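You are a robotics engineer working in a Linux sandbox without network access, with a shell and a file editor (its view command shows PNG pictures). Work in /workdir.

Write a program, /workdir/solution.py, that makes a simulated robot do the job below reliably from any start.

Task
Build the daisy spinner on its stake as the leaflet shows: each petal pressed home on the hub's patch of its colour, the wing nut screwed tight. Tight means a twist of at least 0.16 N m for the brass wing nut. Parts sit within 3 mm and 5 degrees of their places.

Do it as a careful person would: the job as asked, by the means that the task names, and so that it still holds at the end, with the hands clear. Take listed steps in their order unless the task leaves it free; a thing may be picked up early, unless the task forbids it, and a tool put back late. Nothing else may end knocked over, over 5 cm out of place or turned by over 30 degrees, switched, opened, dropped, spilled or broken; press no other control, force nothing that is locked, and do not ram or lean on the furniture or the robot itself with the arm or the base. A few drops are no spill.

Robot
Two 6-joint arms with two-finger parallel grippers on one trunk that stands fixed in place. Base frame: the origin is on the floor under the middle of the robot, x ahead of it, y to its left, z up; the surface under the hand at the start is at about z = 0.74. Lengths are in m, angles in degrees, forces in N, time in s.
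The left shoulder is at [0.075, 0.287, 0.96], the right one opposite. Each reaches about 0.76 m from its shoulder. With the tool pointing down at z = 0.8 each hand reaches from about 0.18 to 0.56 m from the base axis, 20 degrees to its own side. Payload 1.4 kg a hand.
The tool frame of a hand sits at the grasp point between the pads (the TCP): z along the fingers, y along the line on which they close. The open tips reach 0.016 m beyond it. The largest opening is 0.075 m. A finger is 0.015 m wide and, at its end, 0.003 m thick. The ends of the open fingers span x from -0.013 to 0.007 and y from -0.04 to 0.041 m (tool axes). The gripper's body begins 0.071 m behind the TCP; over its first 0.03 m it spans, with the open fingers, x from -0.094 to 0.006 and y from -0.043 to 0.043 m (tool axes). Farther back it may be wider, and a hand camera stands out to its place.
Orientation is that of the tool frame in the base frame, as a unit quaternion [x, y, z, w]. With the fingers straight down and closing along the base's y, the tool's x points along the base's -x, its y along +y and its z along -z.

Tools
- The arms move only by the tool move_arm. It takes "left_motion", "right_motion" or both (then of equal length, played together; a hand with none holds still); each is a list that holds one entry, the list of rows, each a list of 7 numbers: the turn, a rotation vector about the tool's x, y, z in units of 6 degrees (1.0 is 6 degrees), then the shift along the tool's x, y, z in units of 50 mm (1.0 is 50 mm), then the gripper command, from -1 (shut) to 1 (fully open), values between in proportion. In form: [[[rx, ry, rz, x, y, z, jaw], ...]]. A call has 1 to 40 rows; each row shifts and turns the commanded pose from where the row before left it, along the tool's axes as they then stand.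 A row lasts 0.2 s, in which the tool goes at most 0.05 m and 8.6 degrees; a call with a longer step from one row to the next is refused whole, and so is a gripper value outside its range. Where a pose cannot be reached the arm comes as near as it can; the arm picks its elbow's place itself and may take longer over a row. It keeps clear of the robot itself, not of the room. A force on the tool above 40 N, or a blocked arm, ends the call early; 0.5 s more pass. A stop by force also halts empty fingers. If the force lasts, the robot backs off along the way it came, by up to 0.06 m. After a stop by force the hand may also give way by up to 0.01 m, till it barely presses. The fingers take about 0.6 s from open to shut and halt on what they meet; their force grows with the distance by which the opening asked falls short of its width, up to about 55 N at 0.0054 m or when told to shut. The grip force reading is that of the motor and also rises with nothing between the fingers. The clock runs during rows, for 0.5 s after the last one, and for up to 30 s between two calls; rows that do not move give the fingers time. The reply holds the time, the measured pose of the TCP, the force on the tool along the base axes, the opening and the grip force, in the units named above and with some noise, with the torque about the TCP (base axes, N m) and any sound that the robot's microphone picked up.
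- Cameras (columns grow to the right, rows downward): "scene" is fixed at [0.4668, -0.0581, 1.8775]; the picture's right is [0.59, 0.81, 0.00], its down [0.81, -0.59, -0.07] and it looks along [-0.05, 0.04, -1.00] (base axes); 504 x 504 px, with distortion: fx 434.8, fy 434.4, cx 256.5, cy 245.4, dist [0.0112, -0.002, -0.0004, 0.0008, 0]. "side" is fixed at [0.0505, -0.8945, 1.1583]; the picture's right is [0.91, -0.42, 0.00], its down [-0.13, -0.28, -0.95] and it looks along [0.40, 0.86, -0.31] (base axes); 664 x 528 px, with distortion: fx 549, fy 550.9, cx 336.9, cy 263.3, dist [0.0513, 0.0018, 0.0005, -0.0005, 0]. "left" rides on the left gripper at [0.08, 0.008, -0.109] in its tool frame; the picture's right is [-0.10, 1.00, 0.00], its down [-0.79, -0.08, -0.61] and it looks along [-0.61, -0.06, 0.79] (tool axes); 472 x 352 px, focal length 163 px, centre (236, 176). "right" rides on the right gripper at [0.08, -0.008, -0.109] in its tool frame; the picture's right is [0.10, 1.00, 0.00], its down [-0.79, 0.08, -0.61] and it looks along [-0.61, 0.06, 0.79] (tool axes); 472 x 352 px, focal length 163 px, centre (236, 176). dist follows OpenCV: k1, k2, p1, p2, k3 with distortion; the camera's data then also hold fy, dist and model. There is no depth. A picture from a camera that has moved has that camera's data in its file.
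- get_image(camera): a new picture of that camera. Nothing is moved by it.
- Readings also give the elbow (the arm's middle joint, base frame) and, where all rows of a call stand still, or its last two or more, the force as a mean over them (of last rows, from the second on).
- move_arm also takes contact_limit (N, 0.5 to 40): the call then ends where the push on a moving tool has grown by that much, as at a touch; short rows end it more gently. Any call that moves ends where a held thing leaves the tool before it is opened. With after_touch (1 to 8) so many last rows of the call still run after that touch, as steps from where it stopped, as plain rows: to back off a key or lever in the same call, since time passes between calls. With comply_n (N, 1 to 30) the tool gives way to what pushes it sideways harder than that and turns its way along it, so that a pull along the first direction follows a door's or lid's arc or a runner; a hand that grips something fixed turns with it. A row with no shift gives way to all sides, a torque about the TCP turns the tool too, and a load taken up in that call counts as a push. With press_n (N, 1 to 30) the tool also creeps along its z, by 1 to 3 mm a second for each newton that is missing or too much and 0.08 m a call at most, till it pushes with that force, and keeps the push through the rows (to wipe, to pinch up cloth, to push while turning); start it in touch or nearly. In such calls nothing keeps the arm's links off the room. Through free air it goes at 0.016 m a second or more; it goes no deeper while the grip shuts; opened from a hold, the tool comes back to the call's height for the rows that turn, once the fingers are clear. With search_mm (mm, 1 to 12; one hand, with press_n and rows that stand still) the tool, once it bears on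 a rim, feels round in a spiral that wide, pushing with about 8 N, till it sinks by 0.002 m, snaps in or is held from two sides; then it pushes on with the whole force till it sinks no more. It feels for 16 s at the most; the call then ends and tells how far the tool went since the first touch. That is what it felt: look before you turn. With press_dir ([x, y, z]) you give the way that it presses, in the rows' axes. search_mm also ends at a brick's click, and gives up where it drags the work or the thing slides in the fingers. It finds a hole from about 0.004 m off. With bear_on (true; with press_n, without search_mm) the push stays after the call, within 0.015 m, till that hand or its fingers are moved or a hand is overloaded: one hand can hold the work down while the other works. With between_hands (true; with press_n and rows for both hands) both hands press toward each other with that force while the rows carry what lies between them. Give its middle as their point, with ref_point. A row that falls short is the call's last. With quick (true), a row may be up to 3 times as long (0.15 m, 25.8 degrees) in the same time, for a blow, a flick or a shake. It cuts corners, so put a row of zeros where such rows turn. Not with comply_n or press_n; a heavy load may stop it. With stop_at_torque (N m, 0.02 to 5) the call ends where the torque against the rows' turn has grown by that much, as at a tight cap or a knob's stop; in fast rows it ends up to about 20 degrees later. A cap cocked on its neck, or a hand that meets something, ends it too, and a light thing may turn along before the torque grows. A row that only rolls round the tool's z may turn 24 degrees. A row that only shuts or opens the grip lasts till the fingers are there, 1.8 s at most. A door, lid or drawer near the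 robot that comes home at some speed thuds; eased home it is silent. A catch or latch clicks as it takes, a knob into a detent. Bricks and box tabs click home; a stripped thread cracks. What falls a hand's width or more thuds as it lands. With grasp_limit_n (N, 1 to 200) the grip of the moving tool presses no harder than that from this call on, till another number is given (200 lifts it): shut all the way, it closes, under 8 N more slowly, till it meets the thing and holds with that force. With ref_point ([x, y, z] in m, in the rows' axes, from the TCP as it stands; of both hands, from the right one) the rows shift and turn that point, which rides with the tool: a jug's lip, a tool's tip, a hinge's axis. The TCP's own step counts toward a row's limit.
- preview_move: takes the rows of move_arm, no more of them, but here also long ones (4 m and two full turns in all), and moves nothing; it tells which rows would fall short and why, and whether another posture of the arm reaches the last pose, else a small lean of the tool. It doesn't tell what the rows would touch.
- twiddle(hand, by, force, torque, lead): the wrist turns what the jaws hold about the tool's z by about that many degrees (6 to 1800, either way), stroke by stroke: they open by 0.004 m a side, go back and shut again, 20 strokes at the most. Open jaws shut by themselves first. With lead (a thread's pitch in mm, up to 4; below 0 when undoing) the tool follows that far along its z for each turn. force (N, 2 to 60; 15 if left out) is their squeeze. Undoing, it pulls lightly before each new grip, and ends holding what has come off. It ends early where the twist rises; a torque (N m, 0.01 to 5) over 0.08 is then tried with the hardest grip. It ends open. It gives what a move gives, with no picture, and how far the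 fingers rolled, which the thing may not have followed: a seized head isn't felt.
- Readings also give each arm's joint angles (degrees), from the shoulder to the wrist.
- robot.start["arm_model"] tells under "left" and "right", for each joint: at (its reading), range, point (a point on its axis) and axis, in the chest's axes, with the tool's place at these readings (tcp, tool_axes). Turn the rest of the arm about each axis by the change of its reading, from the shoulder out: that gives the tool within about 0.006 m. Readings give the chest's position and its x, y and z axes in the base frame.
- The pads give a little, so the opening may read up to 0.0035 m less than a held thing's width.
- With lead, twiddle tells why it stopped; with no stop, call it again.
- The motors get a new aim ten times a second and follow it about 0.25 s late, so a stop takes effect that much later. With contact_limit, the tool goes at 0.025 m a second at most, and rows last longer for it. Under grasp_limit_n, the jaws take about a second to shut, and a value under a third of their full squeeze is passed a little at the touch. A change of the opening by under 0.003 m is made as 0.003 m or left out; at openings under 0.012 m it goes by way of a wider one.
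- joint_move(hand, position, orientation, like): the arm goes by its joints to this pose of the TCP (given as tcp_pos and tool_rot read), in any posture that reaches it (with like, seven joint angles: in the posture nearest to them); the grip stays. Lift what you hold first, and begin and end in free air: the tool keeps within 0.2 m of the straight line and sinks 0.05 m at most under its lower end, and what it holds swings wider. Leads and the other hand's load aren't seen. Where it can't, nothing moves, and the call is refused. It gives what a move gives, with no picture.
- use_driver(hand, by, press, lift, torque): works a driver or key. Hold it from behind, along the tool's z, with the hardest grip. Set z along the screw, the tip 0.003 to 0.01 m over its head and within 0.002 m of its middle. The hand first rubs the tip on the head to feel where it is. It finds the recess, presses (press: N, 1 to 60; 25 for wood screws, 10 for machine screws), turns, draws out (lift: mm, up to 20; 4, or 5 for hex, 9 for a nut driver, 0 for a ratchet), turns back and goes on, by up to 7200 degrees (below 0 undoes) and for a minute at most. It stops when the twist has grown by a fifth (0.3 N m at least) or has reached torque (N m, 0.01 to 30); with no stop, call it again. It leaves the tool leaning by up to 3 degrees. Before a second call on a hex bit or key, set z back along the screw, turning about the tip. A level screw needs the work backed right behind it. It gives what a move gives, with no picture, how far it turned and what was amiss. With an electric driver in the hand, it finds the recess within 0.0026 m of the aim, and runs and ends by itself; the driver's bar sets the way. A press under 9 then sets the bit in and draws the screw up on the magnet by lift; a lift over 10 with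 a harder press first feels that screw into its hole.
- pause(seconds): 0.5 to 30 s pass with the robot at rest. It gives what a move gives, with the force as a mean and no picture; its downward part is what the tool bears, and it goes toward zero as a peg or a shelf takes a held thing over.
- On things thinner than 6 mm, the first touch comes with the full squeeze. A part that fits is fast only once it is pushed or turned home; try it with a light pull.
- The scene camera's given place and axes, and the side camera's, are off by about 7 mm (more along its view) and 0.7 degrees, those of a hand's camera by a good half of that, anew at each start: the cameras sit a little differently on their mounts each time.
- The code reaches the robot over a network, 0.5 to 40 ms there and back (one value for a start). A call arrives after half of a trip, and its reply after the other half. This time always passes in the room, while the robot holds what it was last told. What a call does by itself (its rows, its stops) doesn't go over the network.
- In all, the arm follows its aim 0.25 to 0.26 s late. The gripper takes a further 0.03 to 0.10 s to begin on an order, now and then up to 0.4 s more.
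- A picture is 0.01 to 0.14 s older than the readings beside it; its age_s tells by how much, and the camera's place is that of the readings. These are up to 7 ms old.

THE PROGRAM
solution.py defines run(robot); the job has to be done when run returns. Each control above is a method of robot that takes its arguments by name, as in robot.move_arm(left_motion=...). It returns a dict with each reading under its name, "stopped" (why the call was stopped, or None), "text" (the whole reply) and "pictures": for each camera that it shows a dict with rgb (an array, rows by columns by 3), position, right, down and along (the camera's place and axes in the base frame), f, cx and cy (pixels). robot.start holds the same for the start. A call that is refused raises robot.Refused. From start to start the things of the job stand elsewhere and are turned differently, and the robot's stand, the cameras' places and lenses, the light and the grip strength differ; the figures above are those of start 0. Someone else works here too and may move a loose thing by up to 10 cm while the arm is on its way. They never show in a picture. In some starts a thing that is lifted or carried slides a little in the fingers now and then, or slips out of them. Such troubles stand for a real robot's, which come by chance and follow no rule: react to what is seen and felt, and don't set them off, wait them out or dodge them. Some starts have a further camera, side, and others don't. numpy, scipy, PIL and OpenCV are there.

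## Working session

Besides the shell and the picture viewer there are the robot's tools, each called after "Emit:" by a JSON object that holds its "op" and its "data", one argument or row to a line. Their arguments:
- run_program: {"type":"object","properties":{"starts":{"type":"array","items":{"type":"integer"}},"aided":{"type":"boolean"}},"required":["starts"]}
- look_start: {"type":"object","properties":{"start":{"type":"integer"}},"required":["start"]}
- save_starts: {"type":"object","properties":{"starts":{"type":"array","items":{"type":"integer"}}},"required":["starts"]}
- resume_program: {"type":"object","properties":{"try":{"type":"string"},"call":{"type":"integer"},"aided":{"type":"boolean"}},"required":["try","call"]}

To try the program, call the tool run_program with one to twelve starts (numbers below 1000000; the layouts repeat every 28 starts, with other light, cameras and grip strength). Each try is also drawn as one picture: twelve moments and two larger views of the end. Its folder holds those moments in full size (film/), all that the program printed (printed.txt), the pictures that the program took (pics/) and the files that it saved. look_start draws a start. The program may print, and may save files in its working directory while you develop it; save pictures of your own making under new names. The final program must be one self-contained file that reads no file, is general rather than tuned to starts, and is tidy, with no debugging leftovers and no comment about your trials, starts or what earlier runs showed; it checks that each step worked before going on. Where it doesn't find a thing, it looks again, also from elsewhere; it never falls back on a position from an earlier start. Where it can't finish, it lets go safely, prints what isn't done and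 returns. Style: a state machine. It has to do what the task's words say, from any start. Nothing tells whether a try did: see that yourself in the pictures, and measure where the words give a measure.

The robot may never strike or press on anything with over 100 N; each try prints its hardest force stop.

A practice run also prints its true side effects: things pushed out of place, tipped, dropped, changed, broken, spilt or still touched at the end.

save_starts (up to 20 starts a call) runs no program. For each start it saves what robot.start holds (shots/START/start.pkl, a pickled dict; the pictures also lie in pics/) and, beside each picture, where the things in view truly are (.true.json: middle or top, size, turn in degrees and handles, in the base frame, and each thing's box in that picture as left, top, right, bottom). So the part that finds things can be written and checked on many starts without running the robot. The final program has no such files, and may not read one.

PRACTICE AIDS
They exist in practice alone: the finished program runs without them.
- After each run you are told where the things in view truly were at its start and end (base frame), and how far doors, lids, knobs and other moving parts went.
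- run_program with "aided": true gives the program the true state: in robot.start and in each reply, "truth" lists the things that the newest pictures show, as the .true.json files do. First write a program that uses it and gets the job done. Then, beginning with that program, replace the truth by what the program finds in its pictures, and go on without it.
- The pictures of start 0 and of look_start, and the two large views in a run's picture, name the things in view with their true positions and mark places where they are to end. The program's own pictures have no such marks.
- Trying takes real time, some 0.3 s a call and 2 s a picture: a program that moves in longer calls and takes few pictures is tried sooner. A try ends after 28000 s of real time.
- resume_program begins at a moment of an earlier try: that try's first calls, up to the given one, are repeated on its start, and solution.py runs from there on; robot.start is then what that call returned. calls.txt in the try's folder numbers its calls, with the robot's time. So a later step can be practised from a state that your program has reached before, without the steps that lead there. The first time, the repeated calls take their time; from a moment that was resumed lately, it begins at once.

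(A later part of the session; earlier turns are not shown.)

View /workdir/view/a.png

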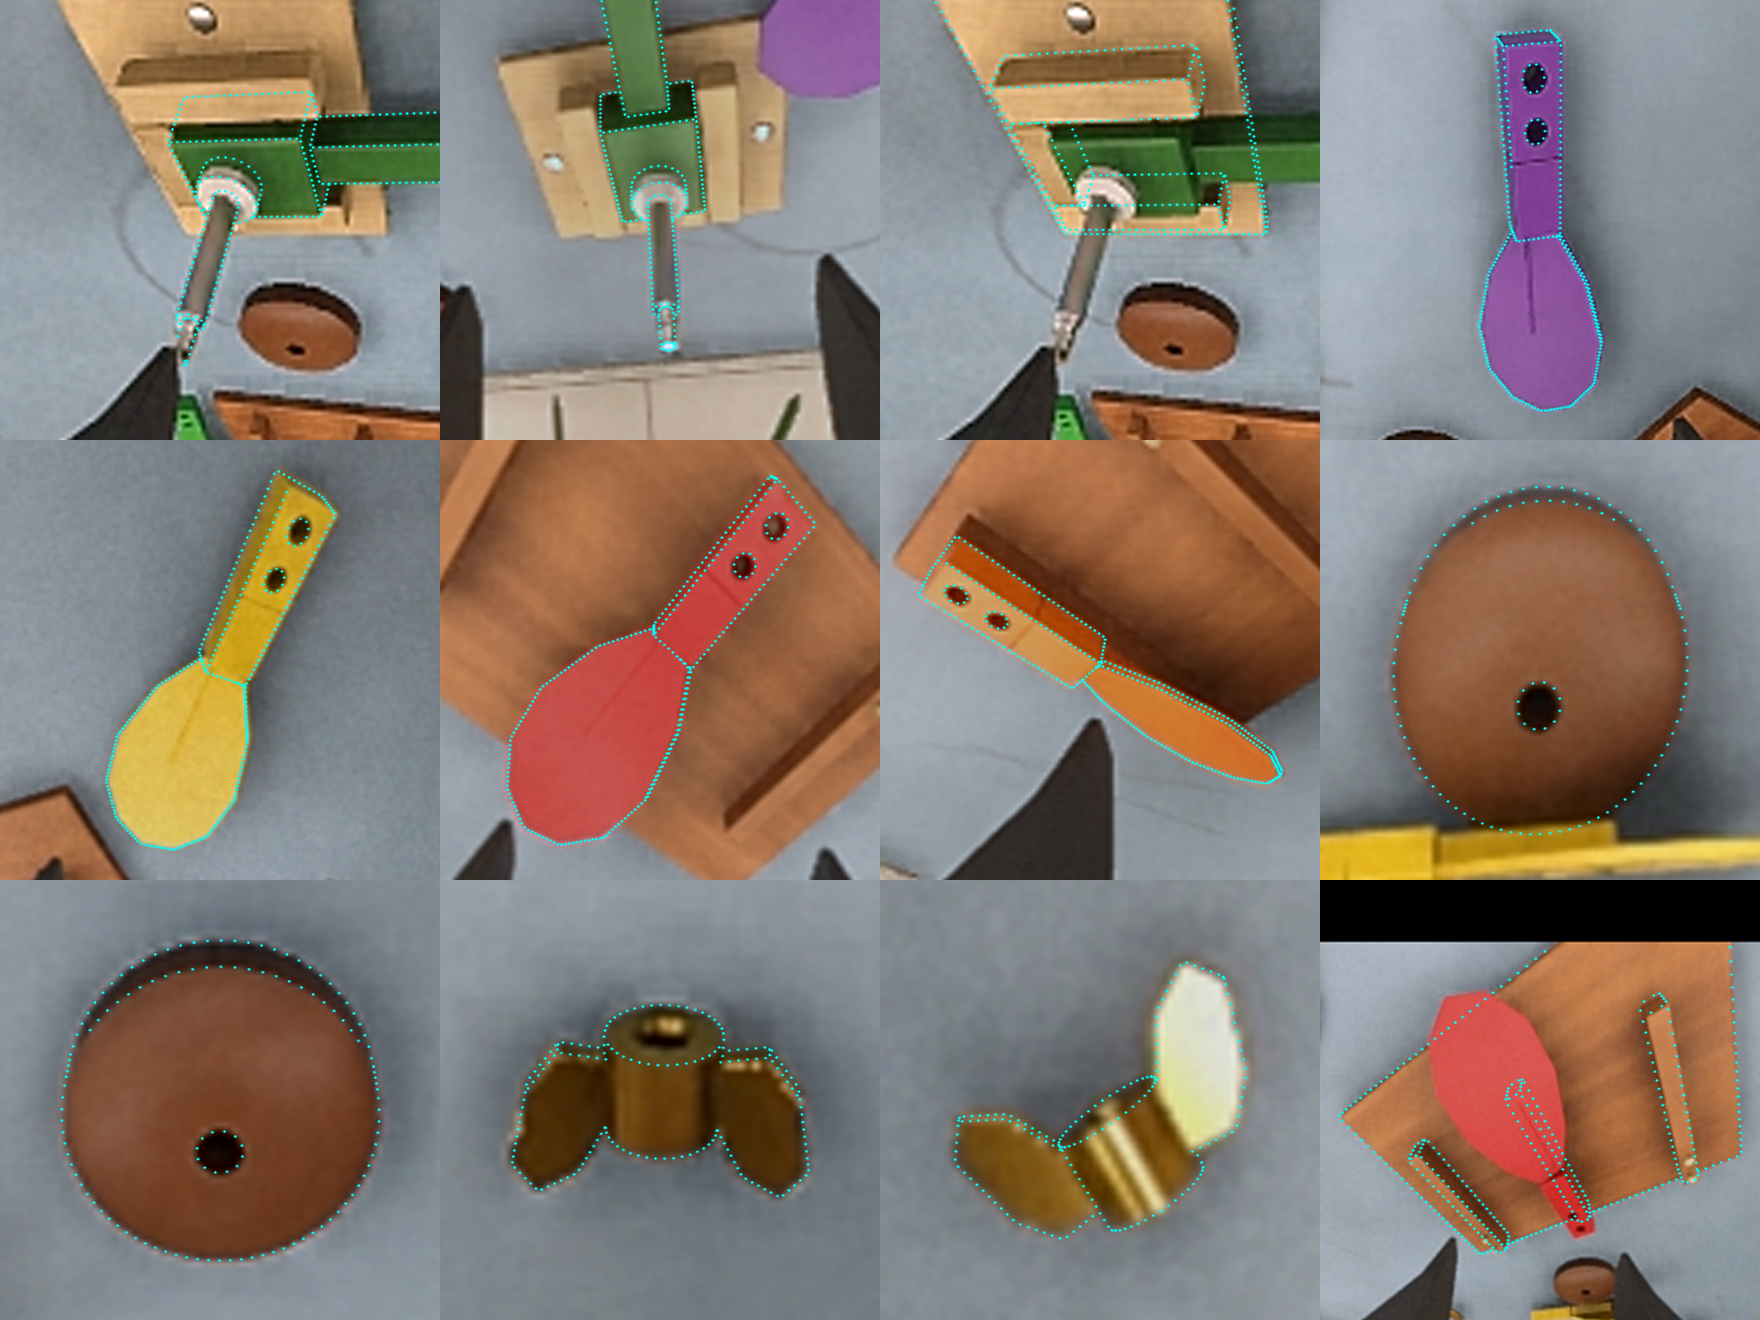

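```bash
cd /workdir && wc -l src/*.py dev/*.py && cat src/a_geom.py src/b_kin.py src/c_shape.py
```

```text
   95 src/a_geom.py
   66 src/b_kin.py
  105 src/c_shape.py
   90 src/d_things.py
  186 src/e_vision.py
  185 src/f_arm.py
  125 dev/ba.py
   30 dev/c1.py
   26 dev/c2.py
   30 dev/calerr.py
    5 dev/calerr2.py
   45 dev/calerr3.py
   38 dev/calfinger.py
   25 dev/calhub.py
   41 dev/calnut.py
   41 dev/calpetal.py
   25 dev/colstat.py
    9 dev/crops.py
  104 dev/fit0.py
   20 dev/fric.py
   32 dev/h.py
   29 dev/kin0.py
   42 dev/lib.py
   11 dev/mont.py
   43 dev/ph.py
   70 dev/probe.py
   38 dev/shapes.py
    8 dev/showlog.py
   17 dev/stiff.py
   11 dev/stiff2.py
   17 dev/t1.py
   10 dev/t_mount.py
    7 dev/vk.py
 1626 total
import math

import cv2
import numpy as np
from scipy import ndimage
from scipy.spatial import ConvexHull
from scipy.spatial.transform import Rotation

# ---------------------------------------------------------------- geometry

MM = 0.001
DEG = math.pi / 180
X, Y, Z = np.eye(3)


def unit(v):
    v = np.asarray(v, float)
    return v / (np.linalg.norm(v, axis=-1, keepdims=True) + 1e-12)


def rot(vector):
    return cv2.Rodrigues(np.asarray(vector, float))[0]


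def rotvec(R):
    return Rotation.from_matrix(R).as_rotvec()


def wrap(angle):
    return (angle + math.pi) % (2 * math.pi) - math.pi


def pose(R=None, p=(0, 0, 0)):
    T = np.eye(4)
    if R is not None:
        T[:3, :3] = R
    T[:3, 3] = p
    return T


def shift(x=0.0, y=0.0, z=0.0):
    return pose(None, (x, y, z))


def turn(axis, angle):
    return pose(rot(np.asarray(axis, float) * angle))


def inv(T):
    return pose(T[:3, :3].T, -T[:3, :3].T @ T[:3, 3])


def apply(T, points):
    return np.asarray(points, float) @ T[:3, :3].T + T[:3, 3]


def twist(T):
    """A small pose as six numbers: rotation vector, then shift."""
    return np.r_[rotvec(T[:3, :3]), T[:3, 3]]


def untwist(v):
    return pose(rot(v[:3]), v[3:])


def between(A, B, s):
    R = A[:3, :3] @ rot(s * rotvec(A[:3, :3].T @ B[:3, :3]))
    return pose(R, (1 - s) * A[:3, 3] + s * B[:3, 3])


def gap(A, B):
    """Distance and angle between two poses."""
    return (float(np.linalg.norm(A[:3, 3] - B[:3, 3])),
            float(np.linalg.norm(rotvec(A[:3, :3].T @ B[:3, :3]))))


def angle_between(a, b):
    return math.acos(float(np.clip(unit(a) @ unit(b), -1, 1)))


def heading(v):
    return math.atan2(v[1], v[0])


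def frame(z, x, p=(0, 0, 0)):
    """The pose at p with this z axis and its x axis as near to x as can be."""
    z = unit(z)
    x = unit(np.asarray(x, float) - z * (z @ x))
    return pose(np.column_stack([x, np.cross(z, x), z]), p)


def cross_matrix(v):
    return np.array([[0, -v[2], v[1]], [v[2], 0, -v[0]], [-v[1], v[0], 0]])


# -------------------------------------------------------------- kinematics
# Joints here: turret, shoulder, elbow, wrist pitch, wrist swing, roll; all
# zero with the upper arm upright and the forearm and tool pointing ahead.

SIDES = {'left': 1, 'right': -1}
TURRET = np.array([0.06, 0.3, 0.96])
SHOULDER_OUT, UPPER_ARM, FOREARM, WRIST = 0.02, 0.264, (0.245, 0.06), 0.074
WRIST_TO_TCP = np.array([0.044, 0.0, 0.1663])
TOOL_AT_ZERO = np.array([[0.0, 0, 1], [0, 1, 0], [-1, 0, 0]])
LOW = np.radians([-145, -85, -66, -85, -80, -115])
HIGH = np.radians([145, 115, 82, 85, 80, 115])


def links(side, q):
    """Each joint's place and axis, and the tool's pose."""
    R = rot(Z * q[0])
    places = [TURRET * (1, SIDES[side], 1)]
    axes = [Z, R[:, 1], R[:, 1], R[:, 1]]
    places.append(places[-1] + R[:, 0] * SHOULDER_OUT)
    for angle, link in zip(q[1:4], ((0, 0, UPPER_ARM), (FOREARM[0], 0, FOREARM[1]), (WRIST, 0, 0))):
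        R = R @ rot(Y * angle)
        places.append(places[-1] + R @ link)
    axes.append(R[:, 2])
    R = R @ rot(Z * q[4])
    axes.append(R[:, 0])
    places.append(places[-1])
    R = R @ rot(X * q[5]) @ TOOL_AT_ZERO
    return np.array(places), np.array(axes), pose(R, places[-1] + R @ WRIST_TO_TCP)


def forward(side, q):
    return links(side, q)[2]


def inverse(side, T):
    """The joints for a tool pose, or None if it is beyond the arm's length."""
    w = T[:3, 3] - T[:3, :3] @ WRIST_TO_TCP - TURRET * (1, SIDES[side], 1)
    turret = heading(w)
    M = rot(-Z * turret) @ T[:3, :3] @ TOOL_AT_ZERO.T
    swing = math.asin(min(1.0, max(-1.0, M[1, 0])))
    pitch = math.atan2(-M[2, 0], M[0, 0])
    roll = math.atan2(-M[1, 2], M[1, 1])
    out = math.hypot(w[0], w[1]) - SHOULDER_OUT - WRIST * math.cos(pitch)
    up = w[2] + WRIST * math.sin(pitch)
    fore = math.hypot(*FOREARM)
    c = (out * out + up * up - UPPER_ARM ** 2 - fore ** 2) / (2 * UPPER_ARM * fore)
    if abs(c) > 1:
        return None
    bend = math.acos(c)
    shoulder = math.atan2(out, up) - math.atan2(fore * math.sin(bend), UPPER_ARM + fore * c)
    elbow = bend - math.atan2(*FOREARM)
    return np.array([turret, shoulder, elbow, wrap(pitch - shoulder - elbow), swing, roll])


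def room(q):
    """How far the joints are from their nearest limit."""
    return -1.0 if q is None else float(min((q - LOW).min(), (HIGH - q).min()))


def jacobian(side, q):
    """Turn and shift of the tool, in its own axes, for a turn of each joint."""
    places, axes, T = links(side, q)
    R = T[:3, :3]
    return np.vstack([(axes @ R).T, (np.cross(axes, T[:3, 3] - places) @ R).T])


# ------------------------------------------------------------------ shapes

def ring(radius, z, sides=24, at=(0, 0)):
    a = np.arange(sides) * 2 * math.pi / sides
    return np.column_stack([at[0] + radius * np.cos(a), at[1] + radius * np.sin(a), np.full(sides, z)])


def rectangle(x0, x1, y0, y1, z):
    return np.array([[x0, y0, z], [x1, y0, z], [x1, y1, z], [x0, y1, z]], float)


class Shape:
    """A thing made of convex pieces (given in mm), with points strung along its edges.

    A piece's paint names its colour; '' is any colour, and None means that
    its edges are not looked for.
    """

    def __init__(self):
        self.pieces, self.corners, self.lines, self.patches = [], [], [], []

    def loft(self, *sections, paint=None):
        """Pieces between polygons that follow each other."""
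        walls = []
        for A, B in zip(sections, sections[1:]):
            both = np.vstack([A, B])
            A2, B2 = np.roll(A, -1, 0), np.roll(B, -1, 0)
            caps = [np.cross(Q - Q.mean(0), np.roll(Q, -1, 0) - Q.mean(0)).sum(0) for Q in (A, B)]
            normals = unit(np.vstack([np.cross(B2 - A, B - A2), caps]))
            middles = np.vstack([(A + B + A2 + B2) / 4, A.mean(0), B.mean(0)])
            normals *= np.sign(np.sum(normals * (middles - both.mean(0)), 1))[:, None]
            self.pieces.append(np.column_stack([normals, (normals @ both.T).max(1) * MM]))
            self.corners.append(both * MM)
            self.patches.append((both * MM, paint))
            walls.append(normals)
        if paint is not None:
            count = len(sections[0])
            faces = [[walls[0][-2]] * count] + walls + [[walls[-1][-1]] * count]
            for k, Q in enumerate(sections):
                for i in range(count):
                    edges = [(Q[(i + 1) % count], faces[k + 1][i])]
                    edges += [(sections[k - 1][i], faces[k][(i - 1) % count])] if k else []
                    for end, face in edges:
                        self.lines.append((Q[i], end, faces[k][i], face, faces[k][i] + face, paint, False))
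        return self

    def box(self, x0, x1, y0, y1, z0, z1, paint=None):
        return self.loft(rectangle(x0, x1, y0, y1, z0), rectangle(x0, x1, y0, y1, z1), paint=paint)

    def drum(self, radius, z0, z1, sides=24, at=(0, 0), paint=None):
        return self.loft(ring(radius, z0, sides, at), ring(radius, z1, sides, at), paint=paint)

    def mark(self, polygon, paint='', normal=Z):
        """The outline of a patch or a hole on a face."""
        self.patches.append((polygon * MM, paint))
        for a, b in zip(polygon, np.roll(polygon, -1, 0)):
            self.lines.append((a, b, normal, normal, (a + b) / 2 - polygon.mean(0), paint, True))
        return self

    def done(self, spacing=1.5):
        self.planes = np.vstack(self.pieces)
        self.starts = np.cumsum([0] + [len(p) for p in self.pieces[:-1]])
        corners = np.vstack(self.corners)
        self.middle = (corners.min(0) + corners.max(0)) / 2
        self.radius = np.linalg.norm(corners - self.middle, axis=1).max()
        if self.lines:
            a, b, *rest = (np.array(column) for column in zip(*self.lines))
            counts = np.maximum(1, np.round(np.linalg.norm(b - a, axis=1) / spacing)).astype(int)
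            line = np.repeat(np.arange(len(a)), counts)
            part = np.concatenate([(np.arange(k) + 0.5) / k for k in counts])[:, None]
            self.points, self.along = (a[line] + (b - a)[line] * part) * MM, unit(b - a)[line]
            self.n1, self.n2, self.outward, self.paints, self.marked = (column[line] for column in rest)
            self.creased = np.sum(self.n1 * self.n2, 1) < 0.6
        return self

    def distance(self, points):
        """How far points lie outside of the shape at least (below 0: inside)."""
        beyond = points @ self.planes[:, :3].T - self.planes[:, 3]
        return np.maximum.reduceat(beyond, self.starts, axis=1).min(1)

    def hides(self, eye, points, grown=-0.05 * MM, skin=0.4 * MM):
        """Which points the shape hides from the eye."""
        rays = points - eye
        length = np.linalg.norm(rays, axis=1)
        rays /= length[:, None]
        hidden = np.zeros(len(points), bool)
        near = np.linalg.norm(np.cross(rays, self.middle - eye), axis=1) < self.radius + grown
        if near.any():
            slope = (rays[near] @ self.planes[:, :3].T).astype(np.float32) + np.float32(1e-12)
            at = (self.planes[:, 3] + grown - self.planes[:, :3] @ eye).astype(np.float32) / slope
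            enter = np.maximum.reduceat(np.where(slope < 0, at, 0), self.starts, axis=1)
            leave = np.minimum.reduceat(np.where(slope > 0, at, 9), self.starts, axis=1)
            hidden[near] = ((enter < leave) & (enter < length[near, None] - skin)).any(1)
        return hidden

    def edges_seen(self, eye):
        """The edge points that show from the eye, and which of them bound a colour."""
        view = unit(eye - self.points)
        f1, f2 = np.sum(view * self.n1, 1), np.sum(view * self.n2, 1)
        outline = (f1 > 0) != (f2 > 0)
        k = np.flatnonzero(outline | ((f1 > 0.15) & (f2 > 0.15) & (self.creased | self.marked)))
        k = k[~self.hides(eye, self.points[k])]
        return k, (outline | self.marked)[k] & (self.paints[k] != '')
```

```bash
cd /workdir && cat src/d_things.py src/e_vision.py
```

```text
# ---------------------------------------------------------------- the parts

TABLE = 0.74
PATCHES = {'red': 0, 'orange': 60, 'yellow': 120, 'green': 180, 'blue': 240, 'purple': 300}
TIP = 0.016


def finger_sections(side, opening):
    levels = ((16, -4.6, 0, 2.65), (3, -17, 0.1, 4.95), (-10.8, -29.4, 0.9, 7.5),
              (-36, -51.5, 2.3, 18), (-49, -75, 1.8, 23.3), (-65, -92, 2, 24.5))
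    half = opening / MM / 2
    return [rectangle(back, 6, side * (half + inner), side * (half + outer), z) for z, back, inner, outer in levels]


def fingers_shape(opening):
    """The fingers in the tool's frame, with the edges that show against the room."""
    shape = Shape()
    for side in (-1, 1):
        shape.loft(*finger_sections(side, opening), paint='dark')
    shape.lines = [line for line in shape.lines if all(end[2] > (-50 if end[0] > 0 else -37) for end in line[:2])]
    shape.done(2)
    shape.creased[:] = False
    return shape


def hand_shape(opening):
    """The whole hand: fingers, rail, wrist and camera."""
    shape = Shape()
    for side in (-1, 1):
        shape.loft(*finger_sections(side, opening))
    half = max(45, opening / MM / 2 + 26)
    shape.box(-95, 8, -half, half, -76, -62).box(-95, 8, -46, 46, -101, -76).drum(36, -200, -101, 8, (-44, 0))
    return shape.box(-15, 80, -14, 14, -133, -121).box(84, 110, -24, 24, -144, -110).done()


def stake_shape():
    """The stake in its cradle: the origin is on the table under the axle, the shaft runs along -x."""
    def upright(x, half, z0, z1):
        return np.array([[x, -half, z0], [x, half, z0], [x, half, z1], [x, -half, z1]], float)

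    shape = Shape().box(-24.8, 14.8, -14.8, 14.8, 6, 26, 'green')
    shape.loft(upright(-24.8, 6.9, 7, 21), upright(-226, 6.9, 7, 21), upright(-250, 0.5, 13.5, 14.5), paint='green')
    shape.drum(8.8, 26, 32, paint='').drum(3.8, 32, 78.5, 12, paint='').drum(2.3, 78.5, 89, 12, paint='')
    shape.box(-39.6, 39.6, -44.5, 44.5, 0, 6, 'pine').box(16.2, 27.6, -16.2, 16.2, 6, 20, '')
    shape.box(-170, -131, -29.8, 29.8, 0, 6, 'pine')
    for side in (-1, 1):
        shape.box(-29.4, 27.6, side * 16.2, side * 27.6, 6, 20, '').box(-170, -131, side * 8, side * 17.4, 6, 18.5, '')
    return shape.done(2)


def hub_shape():
    """The origin is under its middle, and x points to the red patch."""
    shape = Shape().drum(44, 0, 12, 48, paint='').drum(12, 12, 24, paint='').mark(ring(4, 24, 12))
    for colour, angle in PATCHES.items():
        R = rot(Z * angle * DEG)
        shape.mark(rectangle(16.5, 42.5, -8, 8, 12) @ R.T, colour)
        for radius in (23.5, 34.5):
            shape.drum(2.5, 12, 20, 8, radius * R[:2, 0], paint='')
    return shape.done(2)


def petal_shape(colour):
    """The origin is under the root, between its two holes, and x points along the blade."""
    shape = Shape().box(-12, 35, -7, 7, 0, 11.7, colour)
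    for x in (-5.5, 5.5):
        shape.mark(ring(2.9, 11.7, 10, (x, 0)))
    half = [(36, 9.5), (48.8, 17.3), (70.9, 23.8), (91, 22.4), (105.5, 13.2)]
    blade = np.array(half + [(111.7, 0)] + [(x, -y) for x, y in half[::-1]])
    faces = [np.column_stack([blade, np.full(len(blade), z)]) @ rot(X * 27 * DEG).T + 7.3 * Z for z in (-1.1, 1.1)]
    return shape.loft(*faces, paint=colour).done()


def centre_shape():
    """The origin is under its middle."""
    shape = Shape().loft(ring(28, 0, 40), ring(28, 9, 40), ring(16, 14, 40), ring(4, 16, 40), paint='brown')
    shape.mark(ring(3.9, 16, 12)).done()
    shape.creased |= abs(shape.points[:, 2] - 9 * MM) < 0.1 * MM
    return shape


def nut_shape():
    """The origin is in the middle of its foot, z is its axis and the wings stand out along x."""
    shape = Shape().drum(8.5, 0, 13.4, 20, paint='brass')
    wing = np.array([(7.5, 3), (15.1, 2.4), (20, 8.1), (23, 20.2), (19.3, 24.8), (12.8, 21.2), (7.5, 10.8)])
    for side in (-1, 1):
        shape.loft(*[np.column_stack([side * wing[:, 0], np.full(len(wing), y), wing[:, 1]]) for y in (-1.5, 1.5)],
                   paint='brass')
    return shape.done(1.2)


# ------------------------------------------------------------------ vision

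TABLE_COLOUR = np.array([150.0, 160.0, 168.0])
# hue, its tolerance, least saturation, least and most strength (saturation plus half the brightness)
PAINTS = {'red': (1, 11, 0.42, 0, 9), 'orange': (25, 10, 0.55, 1.07, 9), 'yellow': (48, 11, 0.48, 0.95, 9),
          'green': (112, 24, 0.28, 0, 9), 'blue': (223, 14, 0.36, 0, 9), 'purple': (284, 24, 0.25, 0, 9),
          'brown': (18, 13, 0.3, 0, 1.0), 'wood': (23, 9, 0.42, 0, 1.12), 'pine': (34, 11, 0.24, 0, 1.05),
          'brass': (43, 18, 0.33, 0, 9)}
WORK_AREA = np.array([(x, y, TABLE) for x in np.arange(0.19, 0.66, 0.012) for y in np.arange(-0.55, 0.56, 0.012)])


def ramp(value, middle, width):
    return np.clip((value - middle) / np.float32(width) + 0.5, 0, 1)


def camera_pose(data):
    u, _, v = np.linalg.svd(np.column_stack([data['right'], data['down'], data['along']]))
    return pose(u @ v, data['position'])


class Picture:
    """A picture without distortion or colour cast, its camera's pose, and what stands in front of the camera."""

    def __init__(self, data, place, blockers=(), table_colour=None):
        rgb = np.ascontiguousarray(data['rgb'])
        self.f, self.centre = data['f'], np.array([data['cx'], data['cy']]) - 0.5
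        if 'dist' in data:
            lens = np.array([[self.f, 0, self.centre[0]], [0, data['fy'], self.centre[1]], [0, 0, 1]])
            plain = np.array([[self.f, 0, self.centre[0]], [0, self.f, self.centre[1]], [0, 0, 1]])
            rgb = cv2.undistort(rgb, lens, np.asarray(data['dist'], float), None, plain)
        self.size = np.array(rgb.shape[1::-1])
        self.pose, self.blockers = place, list(blockers)
        self.table_colour = self.find_table_colour(rgb, table_colour)
        self.rgb = (rgb * (TABLE_COLOUR / self.table_colour)).astype(np.float32)
        self.shares = {}

    def find_table_colour(self, rgb, expected):
        """The colour of the bare table, which serves as a grey card."""
        u, v = self.project(WORK_AREA[self.shows(WORK_AREA)]).round().astype(int).T
        colours = rgb[v, u].astype(float) + 1
        tint = np.log(colours[:, [0, 2]] / colours[:, [1]])
        middle = np.log((TABLE_COLOUR if expected is None else expected)[[0, 2]]
                        / (TABLE_COLOUR if expected is None else expected)[1])
        colour = TABLE_COLOUR if expected is None else expected
        for tolerance in (0.25, 0.12, 0.08) if expected is None else (0.08,):
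            bare = (abs(tint - middle).max(1) < tolerance) & (colours[:, 1] > 0.55 * colour[1]) & (colours.max(1) < 250)
            if bare.sum() > 20:
                colour, middle = np.median(colours[bare], 0), np.median(tint[bare], 0)
        return colour

    def project(self, points):
        seen = apply(inv(self.pose), points)
        return self.f * seen[:, :2] / np.maximum(seen[:, 2:], 1e-3) + self.centre

    def ray(self, pixel):
        return self.pose[:3, :3] @ unit(np.r_[(pixel - self.centre) / self.f, 1])

    def shows(self, points, blockers=(), border=2):
        """Which points are inside the picture, with nothing known in front of them."""
        pixels = self.project(points)
        shown = ((pixels > border) & (pixels < self.size - 1 - border)).all(1)
        for shape, place in [(s, self.pose @ T) for s, T in self.blockers] + list(blockers):
            back = inv(place)
            shown[shown] = ~shape.hides(apply(back, self.pose[:3, 3]), apply(back, points[shown]), 0.8 * MM, 2 * MM)
        return shown

    def share(self, paint):
        """How much each pixel looks like a paint, from 0 to 1."""
        if 'hsv' not in self.shares:
            self.shares['hsv'] = cv2.split(cv2.cvtColor(cv2.GaussianBlur(self.rgb, (0, 0), 0.6) / 255, cv2.COLOR_RGB2HSV))
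        if paint not in self.shares:
            h, s, v = self.shares['hsv']
            if paint == 'dark':
                share = 1 - ramp(v, 0.45, 0.2)
            else:
                hue, tolerance, least, weakest, strongest = PAINTS[paint]
                share = (ramp(-abs((h - hue + 180) % 360 - 180), -tolerance, 0.7 * tolerance) * ramp(s, least, 0.14)
                         * ramp(s + v / 2, weakest, 0.12) * ramp(-s - v / 2, -strongest, 0.12) * ramp(v, 0.12, 0.1))
                if paint == 'brass':
                    share = np.maximum(share, ramp(v, 0.9, 0.1) * ramp(self.rgb[..., 0] - self.rgb[..., 2], -30, 10))
            self.shares[paint] = share.astype(np.float32)
        return self.shares[paint]


def sample(image, pixels, how=cv2.INTER_LINEAR):
    pixels = pixels.astype(np.float32)
    return cv2.remap(image, pixels[..., 0], pixels[..., 1], how, borderMode=cv2.BORDER_REPLICATE)


class Edges:
    """The edge points of a shape that should show in a picture, and the search for them across the edge."""

    def __init__(self, shape, T, picture, blockers=(), coloured=False):
        k, bounds = shape.edges_seen(apply(inv(T), picture.pose[:3, 3]))
        self.possible = int(bounds.sum())
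        if coloured:
            k = k[bounds]
        k = k[picture.shows(apply(T, shape.points[k]), blockers)]
        self.picture, self.points, self.paints = picture, shape.points[k], shape.paints[k]
        self.pixels = picture.project(apply(T, self.points))
        self.along = unit(picture.project(apply(T, self.points + 1e-4 * shape.along[k])) - self.pixels)
        outward = picture.project(apply(T, self.points + 1e-4 * unit(shape.outward[k]))) - self.pixels
        self.across = self.along[:, ::-1] * (1, -1)
        self.across *= np.where(np.sum(self.across * outward, 1) < 0, -1, 1)[:, None]

    def lines(self, steps, aside=0.0):
        return self.pixels[:, None] + steps[:, None] * self.across[:, None] + aside * self.along[:, None]

    def colour_along(self, steps):
        shares = np.zeros((len(self.points), len(steps)), np.float32)
        lines = self.lines(steps)
        for paint in set(self.paints):
            shares[self.paints == paint] = sample(self.picture.share(paint), lines[self.paints == paint])
        return shares

    def find_colour_ends(self, reach):
        """Offsets to where each point's paint ends, and their weights."""
        steps = np.arange(-reach - 2, reach + 2.1, 0.5)
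        shares = self.colour_along(steps)
        fall = (shares[:, :-8] + shares[:, 2:-6] - shares[:, 6:-2] - shares[:, 8:]) / 2
        fall = fall + (shares[:, 3:-5] - shares[:, 5:-3]) / 4
        best = (fall * np.exp(-0.5 * (steps[4:-4] / reach) ** 2)).argmax(1)
        return steps[4:-4][best], ramp(fall[np.arange(len(best)), best], 0.45, 0.4)

    def find_contrasts(self, reach):
        """Offsets to the nearest clear contrast, finer than a pixel, and their weights."""
        steps = np.arange(-reach - 1, reach + 1.01, 0.25)
        colours = sum(sample(self.picture.rgb, self.lines(steps, aside), cv2.INTER_CUBIC) for aside in (-0.5, 0.5))
        slope = 2 * np.linalg.norm(ndimage.gaussian_filter1d(colours, 2.0, axis=1, order=1), axis=2)
        before, at, after = slope[:, :-2], slope[:, 1:-1], slope[:, 2:]
        peaks = (at >= before) & (at > after) & (at > 5) & (abs(steps[1:-1]) <= reach)
        merit = peaks * np.sqrt(at) * np.exp(-2 * (steps[1:-1] / reach) ** 2)
        best = (np.arange(len(merit)), merit.argmax(1))
        fine = 0.125 * (before[best] - after[best]) / np.minimum(before[best] - 2 * at[best] + after[best], -1e-6)
        return steps[1:-1][best[1]] + np.clip(fine, -0.2, 0.2), peaks[best] * np.minimum(1, at[best] / 25)


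COARSE, FINE = (10, 7, 5, 4), (2.5, 1.75, 1.5)


def spread(tilt, yaw, level, height):
    """How far a pose may be off, about and along its own axes (degrees and mm)."""
    return np.array([tilt * DEG, tilt * DEG, yaw * DEG, level * MM, level * MM, height * MM])


def fit(shape, T, pictures, leeway, reaches=FINE, blockers=(), prior=None):
    """Moves a shape till its edges lie on those in the pictures. Returns its pose and how firmly that is known."""
    prior = T if prior is None else prior
    for reach in reaches:
        found = []
        for picture in pictures:
            edges = Edges(shape, T, picture, blockers, coloured=reach >= 3)
            if len(edges.points):
                offsets, weights = edges.find_colour_ends(reach) if reach >= 3 else edges.find_contrasts(reach)
                found.append((edges, edges.pixels + offsets[:, None] * edges.across, weights))
        for _ in range(3):
            firmness = np.diag(leeway ** -2.0)
            pull = firmness @ twist(inv(prior) @ T)
            for edges, targets, weights in found:
                picture = edges.picture
                local = inv(picture.pose) @ T
                seen = apply(local, edges.points)
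                flat = seen[:, :2] / seen[:, 2:]
                miss = np.sum((picture.f * flat + picture.centre - targets) * edges.across, 1)
                push = np.column_stack([edges.across, -np.sum(edges.across * flat, 1)]) * picture.f / seen[:, 2:]
                push = push @ local[:3, :3]
                J = np.hstack([np.cross(edges.points, push), push])
                w = weights / (1 + (miss / (0.3 * reach)) ** 2) / max(1.1, 0.5 * reach) ** 2
                firmness += J.T @ (J * w[:, None])
                pull += J.T @ (w * miss)
            T = T @ untwist(-np.linalg.solve(firmness, pull))
    return T, firmness


def likeness(shape, T, picture, blockers=()):
    """How well a picture bears out a pose (0 to 1), and what part of the outline it could show."""
    edges = Edges(shape, T, picture, blockers, coloured=True)
    if len(edges.points) < 5:
        return 0.0, 0.0
    shares = edges.colour_along(np.array([-2.0, -1.2, 1.5, 2.2]))
    colour = np.clip(shares[:, :2].max(1) - shares[:, 2:].min(1), 0, 1)
    offsets, weights = edges.find_contrasts(1.5)
    sharp = np.sqrt(weights) * np.exp(-0.5 * (offsets / 0.6) ** 2)
    return float(np.mean((colour + sharp) / 2)), len(edges.points) / edges.possible
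```

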